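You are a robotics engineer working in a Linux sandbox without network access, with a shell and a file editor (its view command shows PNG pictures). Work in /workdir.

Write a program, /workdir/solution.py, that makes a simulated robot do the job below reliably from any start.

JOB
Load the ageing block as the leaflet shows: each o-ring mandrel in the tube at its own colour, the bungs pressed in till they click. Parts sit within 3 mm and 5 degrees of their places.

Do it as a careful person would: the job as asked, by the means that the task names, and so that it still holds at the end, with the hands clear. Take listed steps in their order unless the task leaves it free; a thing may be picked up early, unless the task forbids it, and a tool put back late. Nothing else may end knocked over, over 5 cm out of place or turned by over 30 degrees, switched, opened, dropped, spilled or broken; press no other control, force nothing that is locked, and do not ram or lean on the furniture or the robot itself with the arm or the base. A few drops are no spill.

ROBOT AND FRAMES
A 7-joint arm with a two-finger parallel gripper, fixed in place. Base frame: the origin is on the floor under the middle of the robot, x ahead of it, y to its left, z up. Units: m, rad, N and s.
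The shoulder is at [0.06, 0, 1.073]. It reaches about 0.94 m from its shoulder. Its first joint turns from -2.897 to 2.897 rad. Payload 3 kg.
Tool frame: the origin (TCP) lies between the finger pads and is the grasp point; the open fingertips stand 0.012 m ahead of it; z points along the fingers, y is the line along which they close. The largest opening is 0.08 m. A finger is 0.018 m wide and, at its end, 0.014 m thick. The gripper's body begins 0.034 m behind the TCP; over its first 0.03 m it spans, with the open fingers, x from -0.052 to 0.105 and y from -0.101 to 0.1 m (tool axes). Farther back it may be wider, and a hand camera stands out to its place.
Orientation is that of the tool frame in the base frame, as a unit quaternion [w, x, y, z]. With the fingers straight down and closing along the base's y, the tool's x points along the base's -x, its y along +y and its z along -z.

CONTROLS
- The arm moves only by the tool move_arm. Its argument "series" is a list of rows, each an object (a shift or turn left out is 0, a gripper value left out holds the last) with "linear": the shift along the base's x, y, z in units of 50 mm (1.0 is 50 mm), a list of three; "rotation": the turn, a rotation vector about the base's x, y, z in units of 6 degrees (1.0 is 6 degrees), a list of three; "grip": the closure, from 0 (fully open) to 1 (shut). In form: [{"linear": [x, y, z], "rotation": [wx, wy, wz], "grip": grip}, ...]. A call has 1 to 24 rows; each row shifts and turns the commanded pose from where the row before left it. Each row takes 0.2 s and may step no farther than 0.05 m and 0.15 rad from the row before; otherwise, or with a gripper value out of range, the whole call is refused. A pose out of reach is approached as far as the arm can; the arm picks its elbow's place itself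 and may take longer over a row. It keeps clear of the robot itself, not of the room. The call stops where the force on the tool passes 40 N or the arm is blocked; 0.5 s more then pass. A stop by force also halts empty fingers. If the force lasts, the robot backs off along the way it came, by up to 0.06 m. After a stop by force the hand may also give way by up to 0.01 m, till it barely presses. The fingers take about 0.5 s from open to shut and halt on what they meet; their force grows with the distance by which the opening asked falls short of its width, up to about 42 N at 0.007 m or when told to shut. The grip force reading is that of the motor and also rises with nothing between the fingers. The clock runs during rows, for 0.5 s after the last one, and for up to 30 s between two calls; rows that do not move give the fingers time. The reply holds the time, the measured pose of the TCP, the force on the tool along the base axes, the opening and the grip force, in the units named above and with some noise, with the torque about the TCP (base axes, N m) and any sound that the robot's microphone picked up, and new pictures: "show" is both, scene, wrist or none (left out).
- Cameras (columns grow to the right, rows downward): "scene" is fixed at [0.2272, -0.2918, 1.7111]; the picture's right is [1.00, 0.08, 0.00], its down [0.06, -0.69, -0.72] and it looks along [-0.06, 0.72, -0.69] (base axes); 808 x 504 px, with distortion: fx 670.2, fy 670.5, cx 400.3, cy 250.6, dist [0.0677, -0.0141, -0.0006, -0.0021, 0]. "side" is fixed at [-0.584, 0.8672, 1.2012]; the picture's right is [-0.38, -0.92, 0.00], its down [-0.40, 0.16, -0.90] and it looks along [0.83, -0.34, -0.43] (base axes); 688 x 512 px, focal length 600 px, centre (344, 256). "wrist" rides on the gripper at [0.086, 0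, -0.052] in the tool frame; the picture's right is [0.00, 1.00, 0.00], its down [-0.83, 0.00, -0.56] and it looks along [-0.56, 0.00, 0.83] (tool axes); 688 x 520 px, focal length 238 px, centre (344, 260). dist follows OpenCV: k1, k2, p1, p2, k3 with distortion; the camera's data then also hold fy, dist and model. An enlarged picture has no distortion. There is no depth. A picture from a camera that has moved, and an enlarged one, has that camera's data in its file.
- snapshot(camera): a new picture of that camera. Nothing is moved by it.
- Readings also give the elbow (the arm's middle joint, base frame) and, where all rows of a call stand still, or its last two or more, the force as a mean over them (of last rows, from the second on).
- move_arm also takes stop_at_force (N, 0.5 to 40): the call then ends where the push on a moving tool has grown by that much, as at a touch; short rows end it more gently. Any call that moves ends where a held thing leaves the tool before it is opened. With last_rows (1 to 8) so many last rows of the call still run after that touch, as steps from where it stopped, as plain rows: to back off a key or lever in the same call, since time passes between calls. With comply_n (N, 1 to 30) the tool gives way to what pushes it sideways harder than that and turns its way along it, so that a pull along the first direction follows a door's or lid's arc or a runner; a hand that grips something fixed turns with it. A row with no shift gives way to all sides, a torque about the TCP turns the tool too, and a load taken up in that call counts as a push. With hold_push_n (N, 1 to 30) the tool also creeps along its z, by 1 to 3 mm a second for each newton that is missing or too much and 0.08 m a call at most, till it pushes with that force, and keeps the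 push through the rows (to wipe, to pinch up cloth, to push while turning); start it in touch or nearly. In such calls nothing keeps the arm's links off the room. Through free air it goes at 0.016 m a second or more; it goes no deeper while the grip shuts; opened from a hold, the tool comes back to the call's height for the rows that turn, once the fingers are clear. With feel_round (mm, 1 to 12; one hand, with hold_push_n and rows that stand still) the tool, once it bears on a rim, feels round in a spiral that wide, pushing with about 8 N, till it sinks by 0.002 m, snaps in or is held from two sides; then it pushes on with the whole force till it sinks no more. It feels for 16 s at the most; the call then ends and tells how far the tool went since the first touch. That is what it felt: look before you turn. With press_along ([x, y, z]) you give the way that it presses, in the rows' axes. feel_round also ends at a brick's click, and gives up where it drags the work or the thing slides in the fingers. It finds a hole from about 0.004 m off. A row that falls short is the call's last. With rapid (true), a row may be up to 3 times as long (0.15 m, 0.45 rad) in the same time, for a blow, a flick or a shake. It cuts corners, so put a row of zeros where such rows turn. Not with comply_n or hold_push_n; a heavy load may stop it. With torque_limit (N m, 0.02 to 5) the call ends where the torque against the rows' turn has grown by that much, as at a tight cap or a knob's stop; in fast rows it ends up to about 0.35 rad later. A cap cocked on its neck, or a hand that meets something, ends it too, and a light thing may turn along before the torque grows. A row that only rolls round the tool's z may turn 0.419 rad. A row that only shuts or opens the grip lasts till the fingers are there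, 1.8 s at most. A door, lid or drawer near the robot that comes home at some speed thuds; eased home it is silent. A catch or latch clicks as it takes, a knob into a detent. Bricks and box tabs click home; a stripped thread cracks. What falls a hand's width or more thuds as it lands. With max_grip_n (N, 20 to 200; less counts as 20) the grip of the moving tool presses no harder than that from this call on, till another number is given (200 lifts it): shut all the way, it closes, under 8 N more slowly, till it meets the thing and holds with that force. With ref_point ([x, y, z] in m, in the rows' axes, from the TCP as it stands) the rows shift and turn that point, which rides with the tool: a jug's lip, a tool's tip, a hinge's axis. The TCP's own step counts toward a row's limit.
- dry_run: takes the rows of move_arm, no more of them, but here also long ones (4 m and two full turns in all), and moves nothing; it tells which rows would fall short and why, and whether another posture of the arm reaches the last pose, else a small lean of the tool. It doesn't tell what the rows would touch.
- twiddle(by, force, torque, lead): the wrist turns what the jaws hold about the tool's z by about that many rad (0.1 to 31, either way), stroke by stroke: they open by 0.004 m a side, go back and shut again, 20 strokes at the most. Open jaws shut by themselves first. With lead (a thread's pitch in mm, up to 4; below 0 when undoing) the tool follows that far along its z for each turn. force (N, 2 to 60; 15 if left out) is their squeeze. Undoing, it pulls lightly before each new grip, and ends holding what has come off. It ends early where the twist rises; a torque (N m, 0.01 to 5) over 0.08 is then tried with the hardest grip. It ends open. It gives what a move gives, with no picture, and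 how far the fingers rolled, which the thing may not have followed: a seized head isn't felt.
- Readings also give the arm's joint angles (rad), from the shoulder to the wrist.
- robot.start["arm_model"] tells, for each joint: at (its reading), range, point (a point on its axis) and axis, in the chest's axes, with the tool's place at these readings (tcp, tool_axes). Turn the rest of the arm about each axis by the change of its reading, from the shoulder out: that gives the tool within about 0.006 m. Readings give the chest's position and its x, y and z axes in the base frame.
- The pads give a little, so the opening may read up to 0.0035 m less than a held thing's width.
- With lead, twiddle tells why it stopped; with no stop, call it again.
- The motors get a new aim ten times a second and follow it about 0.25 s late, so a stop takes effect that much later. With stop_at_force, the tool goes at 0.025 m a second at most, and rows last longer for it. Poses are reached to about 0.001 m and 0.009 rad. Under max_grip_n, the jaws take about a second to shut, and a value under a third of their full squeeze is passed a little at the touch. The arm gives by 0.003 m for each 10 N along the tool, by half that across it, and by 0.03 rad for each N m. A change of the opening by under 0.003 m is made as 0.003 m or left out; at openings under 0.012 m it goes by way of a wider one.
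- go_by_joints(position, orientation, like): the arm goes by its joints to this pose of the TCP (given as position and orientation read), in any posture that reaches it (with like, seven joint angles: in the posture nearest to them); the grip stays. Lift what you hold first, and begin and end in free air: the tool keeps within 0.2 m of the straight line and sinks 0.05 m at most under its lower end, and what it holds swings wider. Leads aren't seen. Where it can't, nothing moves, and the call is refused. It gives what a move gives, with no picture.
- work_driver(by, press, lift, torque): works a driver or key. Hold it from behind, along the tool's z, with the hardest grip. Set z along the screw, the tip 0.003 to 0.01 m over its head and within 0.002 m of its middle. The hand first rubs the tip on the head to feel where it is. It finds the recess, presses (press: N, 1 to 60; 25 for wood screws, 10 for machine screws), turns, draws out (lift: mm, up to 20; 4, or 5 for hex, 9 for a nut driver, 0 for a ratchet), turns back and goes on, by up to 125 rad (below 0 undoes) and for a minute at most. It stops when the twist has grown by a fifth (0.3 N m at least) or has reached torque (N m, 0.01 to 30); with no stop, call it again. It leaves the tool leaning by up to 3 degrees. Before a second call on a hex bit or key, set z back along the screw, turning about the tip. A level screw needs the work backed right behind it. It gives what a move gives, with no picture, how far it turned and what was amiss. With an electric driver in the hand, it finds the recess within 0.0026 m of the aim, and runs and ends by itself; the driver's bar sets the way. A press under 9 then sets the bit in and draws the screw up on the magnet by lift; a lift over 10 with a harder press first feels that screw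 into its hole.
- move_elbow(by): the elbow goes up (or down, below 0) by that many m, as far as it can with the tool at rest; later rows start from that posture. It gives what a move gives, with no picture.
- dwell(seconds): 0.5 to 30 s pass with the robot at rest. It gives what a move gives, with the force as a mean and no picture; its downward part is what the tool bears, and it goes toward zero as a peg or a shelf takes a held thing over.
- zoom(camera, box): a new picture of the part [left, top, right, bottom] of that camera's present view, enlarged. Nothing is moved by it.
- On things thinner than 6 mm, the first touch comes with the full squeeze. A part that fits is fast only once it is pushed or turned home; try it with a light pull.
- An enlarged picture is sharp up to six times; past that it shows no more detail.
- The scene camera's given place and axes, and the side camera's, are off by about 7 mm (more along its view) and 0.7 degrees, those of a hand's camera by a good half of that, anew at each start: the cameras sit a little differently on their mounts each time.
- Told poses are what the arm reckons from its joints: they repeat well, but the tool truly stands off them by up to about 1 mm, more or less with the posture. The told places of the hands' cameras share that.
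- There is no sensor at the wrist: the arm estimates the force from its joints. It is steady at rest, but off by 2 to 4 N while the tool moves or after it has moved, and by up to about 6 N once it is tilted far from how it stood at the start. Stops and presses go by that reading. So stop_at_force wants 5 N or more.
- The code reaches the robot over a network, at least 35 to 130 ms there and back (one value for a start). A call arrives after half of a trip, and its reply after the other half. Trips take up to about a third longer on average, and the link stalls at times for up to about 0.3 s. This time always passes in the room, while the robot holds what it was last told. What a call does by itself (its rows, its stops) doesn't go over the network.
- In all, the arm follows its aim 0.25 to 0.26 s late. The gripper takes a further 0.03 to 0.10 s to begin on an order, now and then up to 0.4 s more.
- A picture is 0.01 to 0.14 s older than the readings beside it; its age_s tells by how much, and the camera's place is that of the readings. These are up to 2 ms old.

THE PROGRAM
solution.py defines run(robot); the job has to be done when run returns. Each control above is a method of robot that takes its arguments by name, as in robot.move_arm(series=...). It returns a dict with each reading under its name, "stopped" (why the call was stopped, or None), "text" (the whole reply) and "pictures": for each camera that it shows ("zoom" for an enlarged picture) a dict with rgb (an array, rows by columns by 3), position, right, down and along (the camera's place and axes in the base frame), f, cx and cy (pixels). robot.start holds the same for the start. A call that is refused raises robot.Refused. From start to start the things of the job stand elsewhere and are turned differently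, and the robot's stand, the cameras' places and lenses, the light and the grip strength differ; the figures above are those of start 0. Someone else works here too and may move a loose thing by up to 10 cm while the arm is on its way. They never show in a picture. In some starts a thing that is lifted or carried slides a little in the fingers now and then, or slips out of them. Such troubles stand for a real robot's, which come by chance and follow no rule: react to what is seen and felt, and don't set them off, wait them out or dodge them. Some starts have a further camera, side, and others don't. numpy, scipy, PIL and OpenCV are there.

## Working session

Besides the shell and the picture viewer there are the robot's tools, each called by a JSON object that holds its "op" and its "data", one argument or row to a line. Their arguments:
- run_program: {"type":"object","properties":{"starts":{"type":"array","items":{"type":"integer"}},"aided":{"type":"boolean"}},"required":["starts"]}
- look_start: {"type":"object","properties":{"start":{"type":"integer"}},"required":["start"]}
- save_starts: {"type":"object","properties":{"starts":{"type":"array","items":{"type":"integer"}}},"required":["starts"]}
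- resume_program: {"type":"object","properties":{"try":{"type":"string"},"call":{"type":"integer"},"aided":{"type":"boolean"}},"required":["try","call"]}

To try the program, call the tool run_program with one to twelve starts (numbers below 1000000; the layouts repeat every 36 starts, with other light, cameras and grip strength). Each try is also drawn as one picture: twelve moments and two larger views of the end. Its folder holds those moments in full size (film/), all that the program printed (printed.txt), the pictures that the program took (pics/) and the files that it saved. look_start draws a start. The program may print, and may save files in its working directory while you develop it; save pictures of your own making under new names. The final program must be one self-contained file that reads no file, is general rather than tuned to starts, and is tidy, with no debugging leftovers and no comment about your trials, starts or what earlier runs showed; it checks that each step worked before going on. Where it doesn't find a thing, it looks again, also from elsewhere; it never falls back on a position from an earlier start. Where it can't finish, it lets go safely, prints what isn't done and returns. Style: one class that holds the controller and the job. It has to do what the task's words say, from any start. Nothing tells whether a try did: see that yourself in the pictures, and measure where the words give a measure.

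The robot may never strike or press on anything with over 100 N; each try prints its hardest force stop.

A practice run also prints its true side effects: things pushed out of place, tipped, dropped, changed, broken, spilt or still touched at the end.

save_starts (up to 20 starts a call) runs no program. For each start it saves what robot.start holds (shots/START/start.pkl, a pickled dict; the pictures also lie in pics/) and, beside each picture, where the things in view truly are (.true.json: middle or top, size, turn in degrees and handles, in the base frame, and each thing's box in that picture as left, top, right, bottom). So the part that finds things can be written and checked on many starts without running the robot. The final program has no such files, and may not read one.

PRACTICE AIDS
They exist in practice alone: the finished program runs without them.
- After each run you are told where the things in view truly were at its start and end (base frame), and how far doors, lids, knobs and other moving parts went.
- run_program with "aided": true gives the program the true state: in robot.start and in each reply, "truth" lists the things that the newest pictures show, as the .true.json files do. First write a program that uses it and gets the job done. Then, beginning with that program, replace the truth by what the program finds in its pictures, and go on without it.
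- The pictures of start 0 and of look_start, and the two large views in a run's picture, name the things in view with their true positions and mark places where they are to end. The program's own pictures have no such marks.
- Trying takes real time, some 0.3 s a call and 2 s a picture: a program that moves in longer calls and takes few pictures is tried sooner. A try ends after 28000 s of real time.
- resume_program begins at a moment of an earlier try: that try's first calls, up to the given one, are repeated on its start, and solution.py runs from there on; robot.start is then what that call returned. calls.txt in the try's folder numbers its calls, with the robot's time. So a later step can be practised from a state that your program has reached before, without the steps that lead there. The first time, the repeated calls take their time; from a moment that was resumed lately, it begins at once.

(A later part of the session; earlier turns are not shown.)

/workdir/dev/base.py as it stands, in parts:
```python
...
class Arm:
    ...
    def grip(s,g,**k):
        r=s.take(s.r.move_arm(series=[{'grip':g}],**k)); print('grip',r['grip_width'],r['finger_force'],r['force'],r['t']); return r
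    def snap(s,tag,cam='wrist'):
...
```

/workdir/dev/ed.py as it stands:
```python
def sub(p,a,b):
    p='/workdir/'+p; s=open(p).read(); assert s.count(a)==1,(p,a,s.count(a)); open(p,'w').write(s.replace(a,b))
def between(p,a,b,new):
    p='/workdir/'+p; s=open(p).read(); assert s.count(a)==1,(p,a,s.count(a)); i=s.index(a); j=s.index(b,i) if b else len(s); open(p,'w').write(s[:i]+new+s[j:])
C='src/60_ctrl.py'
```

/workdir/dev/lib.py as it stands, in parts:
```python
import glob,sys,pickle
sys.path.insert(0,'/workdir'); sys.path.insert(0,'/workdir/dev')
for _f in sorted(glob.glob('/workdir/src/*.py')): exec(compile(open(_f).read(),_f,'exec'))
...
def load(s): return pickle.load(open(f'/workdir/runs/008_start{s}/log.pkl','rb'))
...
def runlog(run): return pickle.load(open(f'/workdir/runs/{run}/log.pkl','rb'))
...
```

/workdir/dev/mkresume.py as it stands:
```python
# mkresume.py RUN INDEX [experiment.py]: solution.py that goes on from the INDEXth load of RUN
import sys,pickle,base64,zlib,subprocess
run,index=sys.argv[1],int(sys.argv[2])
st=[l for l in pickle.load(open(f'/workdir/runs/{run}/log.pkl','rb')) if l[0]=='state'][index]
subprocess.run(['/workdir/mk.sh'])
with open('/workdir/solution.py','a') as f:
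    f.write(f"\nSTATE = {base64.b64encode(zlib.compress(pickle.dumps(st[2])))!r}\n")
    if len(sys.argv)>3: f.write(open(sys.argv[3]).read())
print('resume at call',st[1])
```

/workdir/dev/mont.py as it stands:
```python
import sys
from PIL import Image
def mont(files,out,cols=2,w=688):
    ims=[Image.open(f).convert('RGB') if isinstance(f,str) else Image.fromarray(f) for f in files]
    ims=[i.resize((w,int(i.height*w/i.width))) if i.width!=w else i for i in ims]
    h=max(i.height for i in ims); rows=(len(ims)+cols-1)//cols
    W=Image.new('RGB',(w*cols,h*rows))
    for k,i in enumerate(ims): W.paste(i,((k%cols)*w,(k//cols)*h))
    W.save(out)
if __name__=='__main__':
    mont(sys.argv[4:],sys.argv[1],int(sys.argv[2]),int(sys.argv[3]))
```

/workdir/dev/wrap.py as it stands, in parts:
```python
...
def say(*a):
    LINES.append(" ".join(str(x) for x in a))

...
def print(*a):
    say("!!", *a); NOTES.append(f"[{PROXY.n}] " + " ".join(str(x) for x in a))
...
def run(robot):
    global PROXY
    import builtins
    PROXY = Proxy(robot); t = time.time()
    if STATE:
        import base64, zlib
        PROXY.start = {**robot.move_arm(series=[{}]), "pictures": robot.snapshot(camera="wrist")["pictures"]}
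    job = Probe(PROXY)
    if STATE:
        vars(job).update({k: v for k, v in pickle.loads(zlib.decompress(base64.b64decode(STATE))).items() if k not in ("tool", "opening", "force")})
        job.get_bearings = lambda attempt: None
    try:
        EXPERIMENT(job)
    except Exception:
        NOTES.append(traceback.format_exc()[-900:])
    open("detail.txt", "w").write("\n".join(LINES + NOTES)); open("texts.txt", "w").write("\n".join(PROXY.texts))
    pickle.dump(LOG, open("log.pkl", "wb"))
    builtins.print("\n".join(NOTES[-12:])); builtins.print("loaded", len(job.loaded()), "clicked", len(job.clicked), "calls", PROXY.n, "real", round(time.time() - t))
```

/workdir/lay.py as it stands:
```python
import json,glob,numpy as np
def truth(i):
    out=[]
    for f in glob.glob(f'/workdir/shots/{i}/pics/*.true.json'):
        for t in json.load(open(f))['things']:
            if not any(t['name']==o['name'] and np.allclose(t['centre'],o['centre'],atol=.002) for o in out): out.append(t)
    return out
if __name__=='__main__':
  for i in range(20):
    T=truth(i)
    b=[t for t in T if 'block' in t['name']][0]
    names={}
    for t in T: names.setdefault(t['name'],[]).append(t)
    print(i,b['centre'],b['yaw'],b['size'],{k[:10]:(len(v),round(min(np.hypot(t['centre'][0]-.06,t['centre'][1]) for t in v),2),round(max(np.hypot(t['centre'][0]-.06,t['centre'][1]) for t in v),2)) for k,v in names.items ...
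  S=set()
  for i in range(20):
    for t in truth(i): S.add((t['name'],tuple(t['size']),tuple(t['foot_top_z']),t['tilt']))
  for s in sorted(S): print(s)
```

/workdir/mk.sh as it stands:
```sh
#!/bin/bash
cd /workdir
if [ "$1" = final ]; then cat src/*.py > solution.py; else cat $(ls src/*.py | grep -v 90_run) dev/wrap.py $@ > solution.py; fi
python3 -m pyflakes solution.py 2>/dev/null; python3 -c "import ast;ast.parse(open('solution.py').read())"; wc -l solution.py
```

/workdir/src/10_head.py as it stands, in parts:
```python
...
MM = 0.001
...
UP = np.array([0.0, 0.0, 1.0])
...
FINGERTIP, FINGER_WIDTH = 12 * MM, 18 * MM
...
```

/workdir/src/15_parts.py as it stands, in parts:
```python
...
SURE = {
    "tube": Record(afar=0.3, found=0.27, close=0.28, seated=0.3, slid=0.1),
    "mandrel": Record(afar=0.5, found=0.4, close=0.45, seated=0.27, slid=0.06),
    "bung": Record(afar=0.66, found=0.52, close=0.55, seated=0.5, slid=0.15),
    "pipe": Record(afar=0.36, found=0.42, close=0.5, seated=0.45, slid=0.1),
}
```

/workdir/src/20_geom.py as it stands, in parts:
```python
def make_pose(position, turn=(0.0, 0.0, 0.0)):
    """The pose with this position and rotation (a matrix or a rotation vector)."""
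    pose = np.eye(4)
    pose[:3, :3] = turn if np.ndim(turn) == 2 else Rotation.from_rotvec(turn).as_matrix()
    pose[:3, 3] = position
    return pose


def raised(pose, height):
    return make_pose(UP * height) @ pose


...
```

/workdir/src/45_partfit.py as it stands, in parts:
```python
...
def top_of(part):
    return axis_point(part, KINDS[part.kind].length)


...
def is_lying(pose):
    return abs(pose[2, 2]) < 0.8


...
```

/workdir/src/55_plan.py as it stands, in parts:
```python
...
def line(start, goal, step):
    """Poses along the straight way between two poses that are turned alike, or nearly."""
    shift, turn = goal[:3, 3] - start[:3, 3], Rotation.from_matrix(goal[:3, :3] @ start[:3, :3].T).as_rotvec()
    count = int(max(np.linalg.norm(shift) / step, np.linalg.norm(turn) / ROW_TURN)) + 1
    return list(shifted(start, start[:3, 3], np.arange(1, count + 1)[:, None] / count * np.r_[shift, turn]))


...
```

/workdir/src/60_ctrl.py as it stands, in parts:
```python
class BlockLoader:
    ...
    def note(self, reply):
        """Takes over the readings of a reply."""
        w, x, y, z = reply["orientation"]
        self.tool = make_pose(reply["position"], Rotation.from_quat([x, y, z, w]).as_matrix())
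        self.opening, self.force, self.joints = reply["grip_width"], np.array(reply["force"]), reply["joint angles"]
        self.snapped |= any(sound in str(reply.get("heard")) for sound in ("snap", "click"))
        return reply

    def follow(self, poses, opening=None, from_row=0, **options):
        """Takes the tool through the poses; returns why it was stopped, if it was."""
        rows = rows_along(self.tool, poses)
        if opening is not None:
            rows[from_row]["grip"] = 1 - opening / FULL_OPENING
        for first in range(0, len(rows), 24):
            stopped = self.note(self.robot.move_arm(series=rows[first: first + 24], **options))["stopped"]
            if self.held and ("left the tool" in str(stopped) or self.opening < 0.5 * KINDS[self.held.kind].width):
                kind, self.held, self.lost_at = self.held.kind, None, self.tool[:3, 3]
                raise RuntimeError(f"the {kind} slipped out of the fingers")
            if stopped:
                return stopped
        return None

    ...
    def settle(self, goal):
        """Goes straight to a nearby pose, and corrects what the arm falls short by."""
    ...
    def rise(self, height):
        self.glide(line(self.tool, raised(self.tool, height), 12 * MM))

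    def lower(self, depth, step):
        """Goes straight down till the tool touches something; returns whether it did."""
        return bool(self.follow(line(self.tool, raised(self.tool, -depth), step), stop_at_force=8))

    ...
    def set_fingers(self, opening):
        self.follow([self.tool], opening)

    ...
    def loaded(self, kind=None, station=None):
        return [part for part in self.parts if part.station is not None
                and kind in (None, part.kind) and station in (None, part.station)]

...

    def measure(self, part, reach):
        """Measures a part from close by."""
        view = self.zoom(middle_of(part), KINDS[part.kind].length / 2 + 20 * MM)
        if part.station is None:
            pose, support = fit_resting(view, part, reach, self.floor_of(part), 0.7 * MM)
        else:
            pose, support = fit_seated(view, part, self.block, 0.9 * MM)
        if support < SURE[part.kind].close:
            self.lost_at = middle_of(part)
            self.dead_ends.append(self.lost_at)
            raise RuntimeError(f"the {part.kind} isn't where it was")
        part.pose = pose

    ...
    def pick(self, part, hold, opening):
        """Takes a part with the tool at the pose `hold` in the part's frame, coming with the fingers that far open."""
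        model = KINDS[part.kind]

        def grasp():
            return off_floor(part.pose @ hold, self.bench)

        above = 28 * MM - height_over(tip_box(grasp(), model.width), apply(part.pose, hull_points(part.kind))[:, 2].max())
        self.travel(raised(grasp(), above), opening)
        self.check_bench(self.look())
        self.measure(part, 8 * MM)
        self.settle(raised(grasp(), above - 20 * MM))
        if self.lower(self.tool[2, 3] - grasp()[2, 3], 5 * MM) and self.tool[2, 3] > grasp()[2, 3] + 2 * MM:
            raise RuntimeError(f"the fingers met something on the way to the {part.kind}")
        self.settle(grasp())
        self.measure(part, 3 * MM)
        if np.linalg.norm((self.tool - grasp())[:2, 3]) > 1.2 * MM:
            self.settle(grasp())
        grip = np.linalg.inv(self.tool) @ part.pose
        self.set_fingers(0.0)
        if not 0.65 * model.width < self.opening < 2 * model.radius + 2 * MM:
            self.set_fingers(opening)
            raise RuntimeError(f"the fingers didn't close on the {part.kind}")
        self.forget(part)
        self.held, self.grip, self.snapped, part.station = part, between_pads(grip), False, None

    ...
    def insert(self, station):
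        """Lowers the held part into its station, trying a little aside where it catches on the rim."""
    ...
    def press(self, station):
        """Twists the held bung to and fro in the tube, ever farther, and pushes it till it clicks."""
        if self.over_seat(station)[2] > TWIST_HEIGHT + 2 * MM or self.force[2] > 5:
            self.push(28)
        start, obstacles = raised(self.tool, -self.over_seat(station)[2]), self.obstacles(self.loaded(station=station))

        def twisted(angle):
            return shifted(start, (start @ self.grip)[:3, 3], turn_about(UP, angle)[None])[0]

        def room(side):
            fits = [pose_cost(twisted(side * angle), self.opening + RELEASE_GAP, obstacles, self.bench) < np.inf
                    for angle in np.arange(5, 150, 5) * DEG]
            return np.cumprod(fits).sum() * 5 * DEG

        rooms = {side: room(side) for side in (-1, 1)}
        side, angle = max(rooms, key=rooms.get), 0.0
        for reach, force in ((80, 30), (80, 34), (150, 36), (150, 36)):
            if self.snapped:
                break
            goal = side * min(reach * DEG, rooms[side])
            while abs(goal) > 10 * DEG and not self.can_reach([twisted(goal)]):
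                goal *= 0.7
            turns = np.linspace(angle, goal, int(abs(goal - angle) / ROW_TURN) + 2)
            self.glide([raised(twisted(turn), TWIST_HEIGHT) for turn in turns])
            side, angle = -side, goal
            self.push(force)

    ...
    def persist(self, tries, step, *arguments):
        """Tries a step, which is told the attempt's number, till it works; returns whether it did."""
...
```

```bash
cd /workdir && cat > /tmp/e2.py <<'EOF'
import sys; sys.path.insert(0,'/workdir/dev')
from ed import *
sub(C,'''    def measure(self, part, reach):
        """Measures a part from close by."""''','''    def measure(self, part, reach, share=1.0):
        """Measures a part from close by; `share` says how much of its usual edge support it has to have."""''')
sub(C,'if support < SURE[part.kind].close:','if support < share * SURE[part.kind].close:')
sub(C,'self.measure(part, 8 * MM)','self.measure(part, 8 * MM, 0.85 if is_lying(part.pose) else 1.0)')
sub(C,'self.measure(part, 3 * MM)','self.measure(part, 3 * MM, 0.7)')
EOF
python3 /tmp/e2.py; cat > /tmp/x.py <<'EOF'

def EXPERIMENT(job):
    job.persist(3, lambda a: job.load(a + 1, 'bung', 0))
EOF
python3 - <<'EOF'
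import sys; sys.path.insert(0,'/workdir/dev')
from lib import *
print([i for i,l in enumerate(l for l in runlog('021_start46') if l[0]=='state') if l[1]==280])
EOF
python3 dev/mkresume.py 021_start46 9 /tmp/x.py
```

```text
[9]
1958 solution.py
resume at call 280
```

{"op": "resume_program", "data": {
  "try": "021_start46",
  "call": 280,
  "aided": true
}}

```text
start 46: the program ran to its end; ended at 392 s after 2 calls; force stops 1, the hardest at 41 N; side effects: none; picture: runs/022_start46/film.png
truly, at the start (base frame, m): ageing block middle [0.166, 0.63, 0.757], turned -25.0 degrees; ageing tube middle [-0.205, 0.72, 0.772], turned -78.0 degrees; ageing tube middle [-0.184, 0.616, 0.772], turned 54.0 degrees; ageing tube middle [0.009, 0.726, 0.772], turned 153.0 degrees; ageing tube middle [-0.043, 0.673, 0.776], turned 42.0 degrees; o-ring mandrel middle [0.331, 0.413, 0.762], turned 10.0 degrees; o-ring mandrel middle [0.202, 0.377, 0.762], turned -81.0 degrees; o-ring mandrel middle [0.321, 0.35, 0.762], turned 21.0 degrees; o-ring mandrel middle [0.308, 0.294, 0.762], turned 56.0 degrees; vent pipe middle [0.256, 0.494, 0.766], turned 22.0 degrees; vent pipe middle [0.273, 0.452, 0.766], turned 22.0 degrees; vent pipe middle [0.298, 0.512, 0.766], turned 22.0 degrees; vent pipe middle [0.316, 0.469, 0.766], turned 22.0 degrees; bored bung middle [0.001, 0.593, 0.742], turned -78.0 degrees; bored bung middle [0.027, 0.477, 0.742], turned -10.0 degrees; bored bung middle [0.085, 0.525, 0.742], turned 178.0 degrees
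truly, at the end (base frame, m): ageing block middle [0.166, 0.63, 0.757], turned -25.0 degrees; ageing tube middle [0.248, 0.601, 0.787], turned -78.0 degrees; ageing tube middle [0.143, 0.65, 0.787], turned 54.0 degrees; ageing tube middle [0.195, 0.625, 0.787], turned 173.0 degrees; ageing tube middle [0.093, 0.674, 0.787], turned -104.0 degrees; o-ring mandrel middle [0.093, 0.674, 0.781], turned -92.0 degrees; o-ring mandrel middle [0.142, 0.65, 0.781], turned -46.0 degrees; o-ring mandrel middle [0.196, 0.626, 0.781], turned 52.0 degrees; o-ring mandrel middle [0.248, 0.6, 0.781], turned 75.0 degrees; vent pipe middle [0.256, 0.494, 0.766], turned 22.0 degrees; vent pipe middle [0.273, 0.452, 0.766], turned 22.0 degrees; vent pipe middle [0.298, 0.512, 0.766], turned 22.0 degrees; vent pipe middle [0.316, 0.469, 0.766], turned 22.0 degrees; bored bung middle [0.001, 0.593, 0.742], turned -78.0 degrees; bored bung middle [0.027, 0.477, 0.742], turned -10.0 degrees; bored bung middle [0.092, 0.674, 0.836], turned 76.0 degrees
 in EXPERIMENT
    job.persist(3, lambda a: job.load(a + 1, 'bung', 0))
    ~~~~~~~~~~~^^^^^^^^^^^^^^^^^^^^^^^^^^^^^^^^^^^^^^^^^
  File "solution.py", line 1893, in persist
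    return super().persist(min(tries, LIMIT[0]), *a)
           ~~~~~~~~~~~~~~~^^^^^^^^^^^^^^^^^^^^^^^^^^
  File "solution.py", line 1807, in persist
    step(attempt, *arguments)
    ~~~~^^^^^^^^^^^^^^^^^^^^^
  File "solution.py", line 1963, in <lambda>
    job.persist(3, lambda a: job.load(a + 1, 'bung', 0))
                             ~~~~~~~~^^^^^^^^^^^^^^^^^^
  File "solution.py", line 1889, in load
    LOG.append(("state", s.robot.n, pickle.loads(pickle.dumps({k: v for k, v in vars(s).items() if k != "robot"})), kind, station, attempt))
                                                 ~~~~~~~~~~~~^^^^^^^^^^^^^^^^^^^^^^^^^^^^^^^^^^^^^^^^^^^^^^^^^^^^
AttributeError: Can't get local object 'run.<locals>.<lambda>'

loaded 9 clicked 0 calls 0 real 1
```

```bash
cd /workdir && sed -i 's/        job.get_bearings = lambda attempt: None/        Probe.get_bearings = lambda s, attempt: None/' dev/wrap.py && grep -n "share" src/60_ctrl.py | head -5 && cat /tmp/x.py && python3 dev/mkresume.py 021_start46 9 /tmp/x.py
```

```text
170:        return [self.look_from(angle + side * share * swing, distance)
171:                for distance, share in ((near, 1), (near, 0), (near, -1), (far, -0.8), (far, 0), (far, 0.8))]
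366:    def measure(self, part, reach, share=1.0):
367:        """Measures a part from close by; `share` says how much of its usual edge support it has to have."""
373:        if support < share * SURE[part.kind].close:

def EXPERIMENT(job):
    job.persist(3, lambda a: job.load(a + 1, 'bung', 0))
1958 solution.py
resume at call 280
```

{"op": "resume_program", "data": {
  "try": "021_start46",
  "call": 280,
  "aided": true
}}

```text
start 46: the program ran to its end; ended at 442 s after 44 calls; force stops 0; side effects: none; picture: runs/023_start46/film.png
truly, at the start (base frame, m): ageing block middle [0.166, 0.63, 0.757], turned -25.0 degrees; ageing tube middle [-0.205, 0.72, 0.772], turned -78.0 degrees; ageing tube middle [-0.184, 0.616, 0.772], turned 54.0 degrees; ageing tube middle [0.009, 0.726, 0.772], turned 153.0 degrees; ageing tube middle [-0.043, 0.673, 0.776], turned 42.0 degrees; o-ring mandrel middle [0.331, 0.413, 0.762], turned 10.0 degrees; o-ring mandrel middle [0.202, 0.377, 0.762], turned -81.0 degrees; o-ring mandrel middle [0.321, 0.35, 0.762], turned 21.0 degrees; o-ring mandrel middle [0.308, 0.294, 0.762], turned 56.0 degrees; vent pipe middle [0.256, 0.494, 0.766], turned 22.0 degrees; vent pipe middle [0.273, 0.452, 0.766], turned 22.0 degrees; vent pipe middle [0.298, 0.512, 0.766], turned 22.0 degrees; vent pipe middle [0.316, 0.469, 0.766], turned 22.0 degrees; bored bung middle [0.001, 0.593, 0.742], turned -78.0 degrees; bored bung middle [0.027, 0.477, 0.742], turned -10.0 degrees; bored bung middle [0.085, 0.525, 0.742], turned 178.0 degrees
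truly, at the end (base frame, m): ageing block middle [0.166, 0.63, 0.757], turned -25.0 degrees; ageing tube middle [0.248, 0.601, 0.787], turned -78.0 degrees; ageing tube middle [0.143, 0.65, 0.787], turned 54.0 degrees; ageing tube middle [0.195, 0.626, 0.787], turned 172.0 degrees; ageing tube middle [0.092, 0.674, 0.787], turned 177.0 degrees; o-ring mandrel middle [0.093, 0.674, 0.781], turned -171.0 degrees; o-ring mandrel middle [0.142, 0.651, 0.781], turned -47.0 degrees; o-ring mandrel middle [0.196, 0.626, 0.781], turned 52.0 degrees; o-ring mandrel middle [0.248, 0.601, 0.781], turned 75.0 degrees; vent pipe middle [0.256, 0.494, 0.766], turned 22.0 degrees; vent pipe middle [0.273, 0.452, 0.766], turned 22.0 degrees; vent pipe middle [0.298, 0.512, 0.766], turned 22.0 degrees; vent pipe middle [0.316, 0.469, 0.766], turned 22.0 degrees; bored bung middle [0.001, 0.593, 0.742], turned -78.0 degrees; bored bung middle [0.027, 0.477, 0.742], turned -10.0 degrees; bored bung middle [0.092, 0.674, 0.83], turned -3.0 degrees

loaded 9 clicked 1 calls 42 real 95
```

```bash
cd /workdir && cat runs/023_start46/detail.txt | cut -c1-140; tail -22 runs/023_start46/texts.txt | grep -v "^row\|dry_run\|every row" | sed -E 's/joint angles=\[[^]]*\]//; s/move_arm //; s/finger_force/ff/; s/grip_width/w/; s/\| mean force=[^|]*//' | cut -c1-150
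```

```text
   block#2 0.93 d [-0.9 -0.3  0. ]
   bung#3 0.69 dfoot [-1.5  1.2 -1.6] dtop [-1.5  1.2 -1.6]
   bung#7 0.62 dfoot [ 1.1 -0.6  0. ] dtop [ 1.1 -0.6  0. ]
   bung#13 0.50 dfoot [-0.1  1.5  0.1] dtop [-0.1  1.5  0.1]
   pushed 30 foot z 3.7 turn 93 snapped False Fmax 31.2
   heard snap call 38
   pushed 34 foot z -1.1 turn -68 snapped True Fmax 23.3
   bung#42 0.88 dfoot [ 1.1  0.2 -0.4] dtop [ 1.2  0.2 -0.4]
#22 {'series': 2} t=417.7 | position=[0.0903, 0.6754, 0.8452] | force=[-2.1, -6.1, 18.9] | w=0.03 | ff=36.1 |  | stops so far=1, the hardest at 41 N
#23 {'series': 2} t=418.6 | position=[0.0901, 0.6752, 0.8448] | force=[-2.0, -4.1, 21.7] | w=0.03 | ff=35.2 |  | stops so far=1, the hardest at 41 N
#24 {'series': 2} t=419.6 | position=[0.0899, 0.6758, 0.8445] | force=[-2.2, -6.1, 26.6] | w=0.03 | ff=35.4 |  | stops so far=1, the hardest at 41 N
#25 {'series': 2} t=420.5 | position=[0.0898, 0.6757, 0.8438] | force=[-3.1, -5.4, 29.6] | w=0.03 | ff=35.4 |  | stops so far=1, the hardest at 41 N
#26 {'series': 2} t=421.5 | position=[0.09, 0.6754, 0.8433] | force=[-3.1, -3.6, 31.2] | w=0.03 | ff=34.9 |  | stops so far=1, the hardest at 41 N
#27 {'series': 7} t=423.5 | position=[0.0903, 0.676, 0.8438] | force=[-1.7, -2.8, 1.8] | w=0.03 | ff=35.7 |  | stops so far=1, the hardest at 41 N
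#29 {'series': 24} t=428.9 | position=[0.0922, 0.6769, 0.8458] | force=[4.3, -1.1, 1.4] | w=0.03 | ff=35.5 |  | stops so far=1, the hardest at 41 N
#30 {'series': 3} t=430.0 | position=[0.0921, 0.6772, 0.8458] | force=[3.2, -0.4, 0.3] | w=0.03 | ff=34.9 |  | stops so far=1, the hardest at 41 N
#31 {'series': 2} t=431.0 | position=[0.0922, 0.6774, 0.8456] | force=[3.3, -1.0, 3.5] | w=0.03 | ff=35.8 |  | stops so far=1, the hardest at 41 N
#32 {'series': 2} t=431.9 | position=[0.0925, 0.6773, 0.8452] | force=[3.3, -0.2, 6.9] | w=0.03 | ff=35.4 |  | stops so far=1, the hardest at 41 N
#33 {'series': 2} t=432.9 | position=[0.0925, 0.6773, 0.8449] | force=[3.5, -2.0, 10.8] | w=0.03 | ff=35.2 |  | stops so far=1, the hardest at 41 N
#34 {'series': 2} t=433.9 | position=[0.0928, 0.6773, 0.8442] | force=[3.8, -2.8, 13.7] | w=0.03 | ff=35.4 |  | stops so far=1, the hardest at 41 N
#35 {'series': 2} t=434.8 | position=[0.0923, 0.6771, 0.8437] | force=[5.4, -2.4, 17.1] | w=0.03 | ff=35.3 |  | stops so far=1, the hardest at 41 N
#36 {'series': 2} t=435.8 | position=[0.0924, 0.6769, 0.8432] | force=[4.9, -1.4, 20.1] | w=0.03 | ff=35.2 |  | stops so far=1, the hardest at 41 N
#37 {'series': 2} t=436.7 | position=[0.0927, 0.6772, 0.8425] | force=[4.3, -2.6, 23.3] | w=0.03 | ff=35.4 |  | stops so far=1, the hardest at 41 N
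#38 {'series': 2} t=437.7 | position=[0.0928, 0.677, 0.8388] | force=[4.9, -2.1, 19.6] | w=0.03 | ff=34.7 |  | heard=snap | stops so far=1, the hardes
#39 {'series': 5} t=439.2 | position=[0.0928, 0.6774, 0.839] | force=[2.9, 0.5, -1.0] | w=0.03 | ff=35.3 |  | stops so far=1, the hardest at 41 N
#40 {'series': 1} t=440.6 | position=[0.0929, 0.6774, 0.8391] | force=[-0.8, 1.1, -0.7] | w=0.041 | ff=0.0 |  | stops so far=1, the hardest at 41 N
#41 {'series': 6} t=442.4 | position=[0.0912, 0.677, 0.8876] | force=[-0.2, 0.8, 0.2] | w=0.041 | ff=0.0 |  | stops so far=1, the hardest at 41 N
#42 zoom {'camera': 'wrist', 'box': [272, 200, 413, 341]} 3.69 times; it has an f, cx and cy of its own=
```

```bash
cd /workdir && python3 - <<'EOF'
import sys; sys.path.insert(0,'/workdir/dev')
from ed import *
sub(C,'((80, 30), (80, 34), (150, 36), (150, 36))','((80, 30), (80, 34), (150, 35))')
EOF
./mk.sh
```

```text
1958 solution.py
```

{"op": "run_program", "data": {
  "starts": [52,53,54,55,72,73,74,75],
  "aided": true
}}

```text
start 52: the program ran to its end; ended at 560 s after 417 calls; force stops 0; side effects: none; picture: runs/024_start52/film.png
truly, at the start (base frame, m): ageing block middle [0.631, 0.307, 0.757], turned -82.0 degrees; ageing tube middle [0.38, 0.595, 0.772], turned -58.0 degrees; ageing tube middle [0.448, 0.518, 0.776], turned 0.0 degrees; ageing tube middle [0.546, 0.656, 0.772], turned -89.0 degrees; ageing tube middle [0.571, 0.532, 0.772], turned 98.0 degrees; o-ring mandrel middle [0.417, 0.126, 0.762], turned -53.0 degrees; o-ring mandrel middle [0.474, 0.133, 0.762], turned 52.0 degrees; o-ring mandrel middle [0.595, 0.031, 0.762], turned -133.0 degrees; o-ring mandrel middle [0.516, 0.033, 0.762], turned -17.0 degrees; vent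 pipe middle [0.572, 0.138, 0.766], turned 10.0 degrees; vent pipe middle [0.579, 0.093, 0.766], turned 10.0 degrees; vent pipe middle [0.617, 0.146, 0.766], turned 10.0 degrees; vent pipe middle [0.625, 0.1, 0.766], turned 10.0 degrees; bored bung middle [0.41, 0.355, 0.742], turned 157.0 degrees; bored bung middle [0.486, 0.341, 0.742], turned 58.0 degrees; bored bung middle [0.492, 0.414, 0.742], turned -161.0 degrees
truly, at the end (base frame, m): ageing block middle [0.632, 0.307, 0.757], turned -82.0 degrees; ageing tube middle [0.629, 0.394, 0.787], turned -108.0 degrees; ageing tube middle [0.636, 0.337, 0.787], turned 19.0 degrees; ageing tube middle [0.652, 0.224, 0.787], turned -72.0 degrees; ageing tube middle [0.644, 0.28, 0.787], turned 151.0 degrees; o-ring mandrel middle [0.63, 0.393, 0.781], turned -85.0 degrees; o-ring mandrel middle [0.637, 0.336, 0.781], turned 86.0 degrees; o-ring mandrel middle [0.643, 0.28, 0.781], turned -69.0 degrees; o-ring mandrel middle [0.652, 0.225, 0.781], turned -100.0 degrees; vent pipe middle [0.629, 0.394, 0.856], turned -25.0 degrees; vent pipe middle [0.636, 0.337, 0.856], turned 21.0 degrees; vent pipe middle [0.644, 0.28, 0.856], turned -23.0 degrees; vent pipe middle [0.651, 0.224, 0.856], turned 5.0 degrees; bored bung middle [0.644, 0.28, 0.83], turned -119.0 degrees; bored bung middle [0.629, 0.394, 0.83], turned 72.0 degrees; bored bung middle [0.652, 0.224, 0.83], turned -72.0 degrees

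loaded 16 clicked 4 calls 417 real 799

start 53: the program ran to its end; ended at 730 s after 535 calls; force stops 0; side effects: none; picture: runs/024_start53/film.png
truly, at the start (base frame, m): ageing block middle [0.592, -0.168, 0.757], turned -133.0 degrees; ageing tube middle [0.781, 0.165, 0.772], turned 26.0 degrees; ageing tube middle [0.598, 0.145, 0.772], turned -73.0 degrees; ageing tube middle [0.814, 0.052, 0.772], turned 5.0 degrees; ageing tube middle [0.767, -0.023, 0.772], turned 121.0 degrees; o-ring mandrel middle [0.447, -0.236, 0.762], turned -38.0 degrees; o-ring mandrel middle [0.213, -0.227, 0.762], turned -146.0 degrees; o-ring mandrel middle [0.438, -0.29, 0.762], turned -174.0 degrees; o-ring mandrel middle [0.272, -0.212, 0.762], turned 1.0 degrees; vent pipe middle [0.418, -0.124, 0.766], turned -36.0 degrees; vent pipe middle [0.391, -0.161, 0.766], turned -36.0 degrees; vent pipe middle [0.455, -0.151, 0.766], turned -36.0 degrees; vent pipe middle [0.428, -0.188, 0.766], turned -36.0 degrees; bored bung middle [0.526, 0.058, 0.742], turned 68.0 degrees; bored bung middle [0.72, -0.068, 0.742], turned 68.0 degrees; bored bung middle [0.519, -0.089, 0.742], turned -104.0 degrees
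truly, at the end (base frame, m): ageing block middle [0.592, -0.168, 0.757], turned -133.0 degrees; ageing tube middle [0.618, -0.154, 0.787], turned 2.0 degrees; ageing tube middle [0.579, -0.195, 0.787], turned -77.0 degrees; ageing tube middle [0.54, -0.237, 0.787], turned 56.0 degrees; ageing tube middle [0.657, -0.112, 0.787], turned -11.0 degrees; o-ring mandrel middle [0.657, -0.112, 0.781], turned -157.0 degrees; o-ring mandrel middle [0.618, -0.154, 0.781], turned -138.0 degrees; o-ring mandrel middle [0.578, -0.194, 0.781], turned -162.0 degrees; o-ring mandrel middle [0.539, -0.238, 0.781], turned 59.0 degrees; vent pipe middle [0.579, -0.195, 0.856], turned -72.0 degrees; vent pipe middle [0.54, -0.237, 0.856], turned -37.0 degrees; vent pipe middle [0.657, -0.112, 0.856], turned -67.0 degrees; vent pipe middle [0.617, -0.154, 0.856], turned -37.0 degrees; bored bung middle [0.657, -0.112, 0.83], turned -11.0 degrees; bored bung middle [0.54, -0.237, 0.83], turned 146.0 degrees; bored bung middle [0.618, -0.154, 0.83], turned 2.0 degrees
[81] Setback: a rack isn't where it was.
[298] Setback: the bung didn't click.
loaded 16 clicked 4 calls 535 real 1087

start 54: the program ran to its end; ended at 595 s after 427 calls; force stops 0; side effects: none; picture: runs/024_start54/film.png
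truly, at the start (base frame, m): ageing block middle [0.759, 0.205, 0.757], turned -96.0 degrees; ageing tube middle [0.703, 0.6, 0.772], turned -40.0 degrees; ageing tube middle [0.529, 0.379, 0.772], turned -104.0 degrees; ageing tube middle [0.828, 0.432, 0.772], turned 33.0 degrees; ageing tube middle [0.719, 0.384, 0.772], turned -138.0 degrees; o-ring mandrel middle [0.728, 0.026, 0.762], turned -24.0 degrees; o-ring mandrel middle [0.533, -0.061, 0.762], turned 105.0 degrees; o-ring mandrel middle [0.761, -0.05, 0.762], turned -39.0 degrees; o-ring mandrel middle [0.698, -0.028, 0.762], turned -69.0 degrees; vent pipe middle [0.567, 0.059, 0.766], turned -5.0 degrees; vent pipe middle [0.562, 0.013, 0.766], turned -5.0 degrees; vent pipe middle [0.613, 0.054, 0.766], turned -5.0 degrees; vent pipe middle [0.608, 0.009, 0.766], turned -5.0 degrees; bored bung middle [0.664, 0.298, 0.742], turned -133.0 degrees; bored bung middle [0.52, 0.236, 0.742], turned -157.0 degrees; bored bung middle [0.662, 0.173, 0.742], turned -130.0 degrees
truly, at the end (base frame, m): ageing block middle [0.759, 0.205, 0.757], turned -96.0 degrees; ageing tube middle [0.764, 0.176, 0.787], turned 9.0 degrees; ageing tube middle [0.771, 0.232, 0.787], turned -93.0 degrees; ageing tube middle [0.758, 0.119, 0.787], turned 72.0 degrees; ageing tube middle [0.777, 0.288, 0.787], turned -158.0 degrees; o-ring mandrel middle [0.776, 0.289, 0.781], turned -32.0 degrees; o-ring mandrel middle [0.771, 0.232, 0.781], turned 173.0 degrees; o-ring mandrel middle [0.765, 0.176, 0.781], turned -7.0 degrees; o-ring mandrel middle [0.757, 0.119, 0.781], turned -86.0 degrees; vent pipe middle [0.777, 0.288, 0.856], turned -35.0 degrees; vent pipe middle [0.77, 0.232, 0.856], turned 3.0 degrees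; vent pipe middle [0.764, 0.176, 0.856], turned -27.0 degrees; vent pipe middle [0.758, 0.119, 0.856], turned -8.0 degrees; bored bung middle [0.771, 0.232, 0.83], turned -93.0 degrees; bored bung middle [0.777, 0.288, 0.83], turned -158.0 degrees; bored bung middle [0.758, 0.119, 0.83], turned -18.0 degrees

loaded 16 clicked 4 calls 427 real 845

start 55: the program ran to its end; ended at 546 s after 405 calls; force stops 0; side effects: none; picture: runs/024_start55/film.png
truly, at the start (base frame, m): ageing block middle [0.643, 0.391, 0.757], turned -94.0 degrees; ageing tube middle [0.39, 0.62, 0.772], turned -28.0 degrees; ageing tube middle [0.413, 0.475, 0.772], turned -18.0 degrees; ageing tube middle [0.488, 0.699, 0.772], turned -151.0 degrees; ageing tube middle [0.558, 0.49, 0.772], turned 103.0 degrees; o-ring mandrel middle [0.637, 0.221, 0.762], turned -129.0 degrees; o-ring mandrel middle [0.392, 0.094, 0.762], turned -143.0 degrees; o-ring mandrel middle [0.506, 0.126, 0.762], turned 121.0 degrees; o-ring mandrel middle [0.53, 0.048, 0.762], turned 138.0 degrees; vent pipe middle [0.448, 0.244, 0.766], turned -12.0 degrees; vent pipe middle [0.438, 0.199, 0.766], turned -12.0 degrees; vent pipe middle [0.493, 0.235, 0.766], turned -12.0 degrees; vent pipe middle [0.483, 0.19, 0.766], turned -12.0 degrees; bored bung middle [0.349, 0.445, 0.742], turned 36.0 degrees; bored bung middle [0.558, 0.387, 0.742], turned 28.0 degrees; bored bung middle [0.454, 0.359, 0.742], turned 54.0 degrees
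truly, at the end (base frame, m): ageing block middle [0.643, 0.391, 0.757], turned -94.0 degrees; ageing tube middle [0.658, 0.476, 0.787], turned -82.0 degrees; ageing tube middle [0.654, 0.418, 0.787], turned 22.0 degrees; ageing tube middle [0.647, 0.306, 0.787], turned -173.0 degrees; ageing tube middle [0.65, 0.362, 0.787], turned 143.0 degrees; o-ring mandrel middle [0.657, 0.475, 0.781], turned -149.0 degrees; o-ring mandrel middle [0.654, 0.419, 0.781], turned -103.0 degrees; o-ring mandrel middle [0.65, 0.361, 0.781], turned 121.0 degrees; o-ring mandrel middle [0.647, 0.305, 0.781], turned 118.0 degrees; vent pipe middle [0.65, 0.362, 0.856], turned -35.0 degrees; vent pipe middle [0.654, 0.419, 0.856], turned -35.0 degrees; vent pipe middle [0.658, 0.475, 0.856], turned -35.0 degrees; vent pipe middle [0.647, 0.305, 0.856], turned -21.0 degrees; bored bung middle [0.658, 0.476, 0.83], turned 8.0 degrees; bored bung middle [0.65, 0.362, 0.83], turned 143.0 degrees; bored bung middle [0.654, 0.418, 0.83], turned 112.0 degrees

loaded 16 clicked 4 calls 405 real 800

start 72: the program ran to its end; ended at 563 s after 426 calls; force stops 0; side effects: none; picture: runs/024_start72/film.png
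truly, at the start (base frame, m): ageing block middle [0.205, 0.624, 0.757], turned -33.0 degrees; ageing tube middle [-0.149, 0.755, 0.772], turned 0.0 degrees; ageing tube middle [0.018, 0.573, 0.772], turned -115.0 degrees; ageing tube middle [0.026, 0.82, 0.776], turned 64.0 degrees; ageing tube middle [0.084, 0.793, 0.776], turned 64.0 degrees; o-ring mandrel middle [0.413, 0.41, 0.762], turned 16.0 degrees; o-ring mandrel middle [0.257, 0.331, 0.762], turned 50.0 degrees; o-ring mandrel middle [0.385, 0.358, 0.762], turned -17.0 degrees; o-ring mandrel middle [0.336, 0.336, 0.762], turned 86.0 degrees; vent pipe middle [0.274, 0.464, 0.766], turned 49.0 degrees; vent pipe middle [0.309, 0.434, 0.766], turned 49.0 degrees; vent pipe middle [0.304, 0.499, 0.766], turned 49.0 degrees; vent pipe middle [0.339, 0.469, 0.766], turned 49.0 degrees; bored bung middle [0.087, 0.56, 0.742], turned 27.0 degrees; bored bung middle [0.141, 0.424, 0.742], turned 150.0 degrees; bored bung middle [0.062, 0.617, 0.742], turned -122.0 degrees
truly, at the end (base frame, m): ageing block middle [0.205, 0.624, 0.757], turned -33.0 degrees; ageing tube middle [0.187, 0.647, 0.787], turned -13.0 degrees; ageing tube middle [0.139, 0.679, 0.787], turned -112.0 degrees; ageing tube middle [0.282, 0.585, 0.787], turned 89.0 degrees; ageing tube middle [0.234, 0.616, 0.787], turned 35.0 degrees; o-ring mandrel middle [0.139, 0.68, 0.781], turned 10.0 degrees; o-ring mandrel middle [0.187, 0.648, 0.781], turned 63.0 degrees; o-ring mandrel middle [0.233, 0.617, 0.781], turned 6.0 degrees; o-ring mandrel middle [0.281, 0.584, 0.781], turned 70.0 degrees; vent pipe middle [0.139, 0.679, 0.856], turned 25.0 degrees; vent pipe middle [0.187, 0.647, 0.856], turned 56.0 degrees; vent pipe middle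 [0.234, 0.615, 0.856], turned 25.0 degrees; vent pipe middle [0.281, 0.584, 0.856], turned 55.0 degrees; bored bung middle [0.234, 0.616, 0.83], turned 125.0 degrees; bored bung middle [0.139, 0.679, 0.83], turned -112.0 degrees; bored bung middle [0.282, 0.585, 0.83], turned -1.0 degrees

loaded 16 clicked 4 calls 426 real 814

start 73: the program ran to its end; ended at 669 s after 481 calls; force stops 0; side effects: none; picture: runs/024_start73/film.png
truly, at the start (base frame, m): ageing block middle [0.256, 0.603, 0.757], turned -40.0 degrees; ageing tube middle [-0.061, 0.652, 0.772], turned 7.0 degrees; ageing tube middle [0.047, 0.599, 0.772], turned 59.0 degrees; ageing tube middle [0.002, 0.779, 0.776], turned 61.0 degrees; ageing tube middle [0.094, 0.776, 0.772], turned 129.0 degrees; o-ring mandrel middle [0.41, 0.512, 0.762], turned 118.0 degrees; o-ring mandrel middle [0.179, 0.432, 0.762], turned -51.0 degrees; o-ring mandrel middle [0.452, 0.439, 0.762], turned -21.0 degrees; o-ring mandrel middle [0.292, 0.323, 0.762], turned 9.0 degrees; vent pipe middle [0.269, 0.414, 0.766], turned 44.0 degrees; vent pipe middle [0.301, 0.381, 0.766], turned 44.0 degrees; vent pipe middle [0.302, 0.446, 0.766], turned 44.0 degrees; vent pipe middle [0.334, 0.413, 0.766], turned 44.0 degrees; bored bung middle [0.174, 0.516, 0.742], turned 101.0 degrees; bored bung middle [0.129, 0.462, 0.742], turned 102.0 degrees; bored bung middle [0.242, 0.463, 0.742], turned -164.0 degrees
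truly, at the end (base frame, m): ageing block middle [0.256, 0.603, 0.757], turned -40.0 degrees; ageing tube middle [0.196, 0.664, 0.787], turned -148.0 degrees; ageing tube middle [0.24, 0.628, 0.787], turned 103.0 degrees; ageing tube middle [0.327, 0.556, 0.787], turned 113.0 degrees; ageing tube middle [0.283, 0.592, 0.787], turned -148.0 degrees; o-ring mandrel middle [0.195, 0.664, 0.781], turned 33.0 degrees; o-ring mandrel middle [0.239, 0.627, 0.781], turned -69.0 degrees; o-ring mandrel middle [0.283, 0.593, 0.781], turned 64.0 degrees; o-ring mandrel middle [0.328, 0.556, 0.781], turned 77.0 degrees; vent pipe middle [0.195, 0.664, 0.856], turned 32.0 degrees; vent pipe middle [0.239, 0.628, 0.856], turned 45.0 degrees; vent pipe middle [0.283, 0.591, 0.856], turned 22.0 degrees; vent pipe middle [0.328, 0.556, 0.856], turned 45.0 degrees; bored bung middle [0.24, 0.628, 0.83], turned -167.0 degrees; bored bung middle [0.196, 0.664, 0.83], turned 32.0 degrees; bored bung middle [0.327, 0.556, 0.83], turned 23.0 degrees
[45] Setback: the tube slipped out of the fingers.
loaded 16 clicked 4 calls 481 real 951

start 74: the program ran to its end; ended at 679 s after 518 calls; force stops 0; side effects: none; picture: runs/024_start74/film.png
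truly, at the start (base frame, m): ageing block middle [0.452, 0.632, 0.757], turned -48.0 degrees; ageing tube middle [0.22, 0.646, 0.772], turned -65.0 degrees; ageing tube middle [0.182, 0.717, 0.772], turned -175.0 degrees; ageing tube middle [0.137, 0.667, 0.772], turned 31.0 degrees; ageing tube middle [0.309, 0.807, 0.776], turned 34.0 degrees; o-ring mandrel middle [0.593, 0.532, 0.762], turned 133.0 degrees; o-ring mandrel middle [0.419, 0.342, 0.762], turned -15.0 degrees; o-ring mandrel middle [0.548, 0.396, 0.762], turned 102.0 degrees; o-ring mandrel middle [0.47, 0.416, 0.762], turned 92.0 degrees; vent pipe middle [0.385, 0.489, 0.766], turned 24.0 degrees; vent pipe middle [0.404, 0.447, 0.766], turned 24.0 degrees; vent pipe middle [0.427, 0.507, 0.766], turned 24.0 degrees; vent pipe middle [0.446, 0.465, 0.766], turned 24.0 degrees; bored bung middle [0.363, 0.568, 0.742], turned -100.0 degrees; bored bung middle [0.322, 0.645, 0.742], turned 21.0 degrees; bored bung middle [0.335, 0.512, 0.742], turned -38.0 degrees
truly, at the end (base frame, m): ageing block middle [0.452, 0.632, 0.757], turned -48.0 degrees; ageing tube middle [0.478, 0.617, 0.787], turned -150.0 degrees; ageing tube middle [0.402, 0.702, 0.787], turned -72.0 degrees; ageing tube middle [0.44, 0.659, 0.787], turned 15.0 degrees; ageing tube middle [0.516, 0.574, 0.787], turned 81.0 degrees; o-ring mandrel middle [0.403, 0.703, 0.781], turned -67.0 degrees; o-ring mandrel middle [0.439, 0.659, 0.781], turned -48.0 degrees; o-ring mandrel middle [0.478, 0.617, 0.781], turned 108.0 degrees; o-ring mandrel middle [0.516, 0.574, 0.781], turned 117.0 degrees; vent pipe middle [0.402, 0.702, 0.856], turned -5.0 degrees; vent pipe middle [0.44, 0.66, 0.857], turned 25.0 degrees; vent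 pipe middle [0.478, 0.616, 0.856], turned 11.0 degrees; vent pipe middle [0.516, 0.574, 0.856], turned 26.0 degrees; bored bung middle [0.516, 0.574, 0.83], turned -9.0 degrees; bored bung middle [0.44, 0.659, 0.831], turned 15.0 degrees; bored bung middle [0.478, 0.617, 0.83], turned 30.0 degrees
[326] Setback: the bung didn't click.
loaded 16 clicked 4 calls 518 real 1078

start 75: the program ran to its end; ended at 539 s after 412 calls; force stops 0; side effects: none; picture: runs/024_start75/film.png
truly, at the start (base frame, m): ageing block middle [0.635, 0.273, 0.757], turned -42.0 degrees; ageing tube middle [0.491, 0.429, 0.772], turned -129.0 degrees; ageing tube middle [0.429, 0.437, 0.772], turned 116.0 degrees; ageing tube middle [0.421, 0.526, 0.772], turned 91.0 degrees; ageing tube middle [0.622, 0.461, 0.776], turned 4.0 degrees; o-ring mandrel middle [0.635, 0.092, 0.762], turned -174.0 degrees; o-ring mandrel middle [0.583, -0.059, 0.762], turned -2.0 degrees; o-ring mandrel middle [0.672, 0.042, 0.762], turned -160.0 degrees; o-ring mandrel middle [0.495, -0.033, 0.762], turned 11.0 degrees; vent pipe middle [0.509, 0.108, 0.766], turned -2.0 degrees; vent pipe middle [0.508, 0.062, 0.766], turned -2.0 degrees; vent pipe middle [0.555, 0.106, 0.766], turned -2.0 degrees; vent pipe middle [0.554, 0.06, 0.766], turned -2.0 degrees; bored bung middle [0.416, 0.305, 0.742], turned 2.0 degrees; bored bung middle [0.47, 0.337, 0.742], turned 9.0 degrees; bored bung middle [0.456, 0.242, 0.742], turned -175.0 degrees
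truly, at the end (base frame, m): ageing block middle [0.634, 0.273, 0.757], turned -42.0 degrees; ageing tube middle [0.704, 0.222, 0.787], turned -124.0 degrees; ageing tube middle [0.661, 0.26, 0.787], turned 103.0 degrees; ageing tube middle [0.619, 0.299, 0.787], turned 58.0 degrees; ageing tube middle [0.577, 0.337, 0.787], turned 45.0 degrees; o-ring mandrel middle [0.576, 0.338, 0.781], turned -95.0 degrees; o-ring mandrel middle [0.619, 0.3, 0.781], turned 47.0 degrees; o-ring mandrel middle [0.661, 0.26, 0.781], turned -138.0 degrees; o-ring mandrel middle [0.705, 0.223, 0.781], turned 51.0 degrees; vent pipe middle [0.576, 0.337, 0.856], turned -5.0 degrees; vent pipe middle [0.619, 0.298, 0.856], turned 25.0 degrees; vent pipe middle [0.661, 0.26, 0.856], turned -15.0 degrees; vent pipe middle [0.704, 0.222, 0.856], turned 15.0 degrees; bored bung middle [0.577, 0.337, 0.83], turned 45.0 degrees; bored bung middle [0.704, 0.222, 0.83], turned 56.0 degrees; bored bung middle [0.619, 0.299, 0.83], turned -122.0 degrees

loaded 16 clicked 4 calls 412 real 786
```

```bash
cd /workdir && cat > dev/bungs.sh <<'EOF'
for d in "$@"; do echo -n "$d"; awk '/^bung [0-9]/{f=1} /^pipe [0-9]/{f=0} f' $d/detail.txt | grep  "pushed\|^bung [0-9]\|in: \|Setback" | sed -E 's/ tilt .*: at .*//; s/snapped//; s/foot-seat//; s/foot z/z/; s/turn /t/; s/False/-/; s/True/SNAP/; s/Fmax /F/; s/pushed /p/; s/ w 0.0/ w/' | tr -s ' ' | awk '/^bung/{printf "\n"} {printf "%s;", $0}' | cut -c1-420; echo; done
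EOF
bash dev/bungs.sh runs/024_start5[2345] runs/024_start7[2345]
```

```text
runs/024_start52
bung 0; in: t15 [0.6 0.8 9.1] w3; p28 z -0.2 t15 SNAP F22.4;
bung 1; in: t19 [0.2 0.8 5.8] w315; p30 z -1.1 t100 SNAP F24.2;
bung 2; in: t24 [ 0.2 -0.3 5.6] w3; p30 z 0.7 t104 SNAP F22.0;
bung 3; in: t29 [ 0.2 -0.6 5.6] w3; p30 z -3.0 t110 SNAP F26.0;

runs/024_start53
bung 0; in: t11 [0.5 0.1 5.4] w31; p30 z 4.6 t90 - F31.3; p34 z 4.3 t-69 - F35.1; p35 z 5.2 t155 - F37.2;!! Setback: the bung didn't click.; p30 z 3.1 t91 - F31.5; p34 z 2.6 t-69 - F34.1; p35 z -0.8 t156 SNAP F28.7;
bung 1; in: t15 [-0.2 -0.4 5.6] w318; p30 z -2.0 t96 SNAP F26.8;
bung 2; in: t21 [1.6 0.2 6.4] w301; p30 z 0.0 t100 SNAP F19.8;
bung 3; in: t26 [ 0.6 -0.9 6.1] w301; p30 z -0.8 t106 SNAP F17.2;

runs/024_start54
bung 0; p8 z 9.2 t8 - F8.5; in: t8 [0.4 0.1 9.2] w318; p28 z 0.2 t8 SNAP F25.6;
bung 1; in: t22 [0.8 0.3 9.2] w32; p28 z -0.1 t22 SNAP F17.7;
bung 2; in: t26 [-0.6 0.3 6.2] w316; p30 z -0.7 t106 SNAP F18.6;
bung 3; in: t31 [-0.4 -0.2 6.5] w32; p30 z -0.3 t111 SNAP F22.6;

runs/024_start55
bung 0; in: t-8 [0.4 0.9 9.5] w299; p28 z -0.1 t-8 SNAP F23.1;
bung 1; in: t5 [ 0.1 -0.6 5.8] w319; p30 z -1.1 t85 SNAP F21.3;
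bung 2; in: t8 [0.2 0.2 6.3] w299; p30 z -0.4 t88 SNAP F13.9;
bung 3; in: t12 [0.8 0.3 5.8] w312; p30 z 0.5 t92 SNAP F29.1;

runs/024_start72
bung 0; in: t16 [-0.9 1.6 6.8] w3; p30 z -0.0 t96 SNAP F16.3;
bung 1; in: t21 [0.5 0. 9.2] w3; p28 z -0.0 t21 SNAP F21.1;
bung 2; in: t26 [-0.2 -0.5 6.8] w318; p30 z -0.7 t106 SNAP F21.2;
bung 3; in: t31 [-0. 0.1 6.2] w321; p30 z -0.3 t111 SNAP F17.9;

runs/024_start73
bung 0; in: t12 [ 0.2 -0.8 6.1] w299; p30 z 1.9 t92 - F30.8; p34 z -0.3 t-68 SNAP F20.4;
bung 1; in: t16 [ 0.5 -0.2 5.5] w299; p30 z -0.3 t96 SNAP F13.8;
bung 2; in: t31 [ 0.5 -0.2 8.7] w315; p28 z 4.8 t31 - F29.8; p30 z -0.3 t111 SNAP F21.8;
bung 3; in: t36 [0. 0.3 5.8] w299; p30 z 0.2 t116 SNAP F22.1;

runs/024_start74
bung 0; in: t16 [-0.2 -0.5 6.3] w308; p30 z 4.2 t-64 - F31.5; p34 z -0.2 t95 SNAP F25.7;
bung 1; in: t30 [0.5 0.9 6. ] w306; p30 z 3.9 t-50 - F30.2; p34 z 4.2 t110 - F37.3; p35 z 3.4 t-100 - F35.5;!! Setback: the bung didn't click.; p30 z 6.2 t-50 - F30.0; p34 z 0.7 t110 SNAP F31.1;
bung 2; p8 z 8.7 t34 - F8.6; in: t34 [-0.1 -0.2 8.7] w312; p28 z -0.0 t34 SNAP F21.2;
bung 3; in: t38 [ 0.1 -0. 6.3] w321; p30 z 0.4 t118 SNAP F23.6;

runs/024_start75
bung 0; in: t-23 [ 0.1 -0.7 4.7] w32; p30 z -0.4 t57 SNAP F18.2;
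bung 1; in: t-28 [-0.7 -0.8 5.7] w3; p30 z -0.3 t52 SNAP F13.7;
bung 2; in: t-23 [0.6 0.3 6. ] w3; p30 z -0.0 t57 SNAP F20.7;
bung 3; in: t-19 [1. 0.5 5.7] w308; p30 z -0.7 t61 SNAP F20.2;
```

```bash
cd /workdir && cat > /tmp/x.py <<'EOF'

def EXPERIMENT(job):
    part = job.loaded('bung', 0)[0]
    job.set_fingers(0.0)
    top = top_of(part)
    goal = make_pose(top + UP * (FINGERTIP + 5 * MM), job.tool[:3, :3])
    job.settle(goal)
    job.lower(10 * MM, 2.5 * MM)
    for i in range(14):
        say(job.tool[:3, 3] * 1e3, job.force, job.snapped)
        if job.snapped or job.force[2] > 33: break
        job.follow(line(job.tool, raised(job.tool, -2 * MM), 1.5 * MM))
    job.rise(0.06)
EOF
python3 dev/mkresume.py 021_start46 9 /tmp/x.py
```

```text
1958 solution.py
resume at call 280
```

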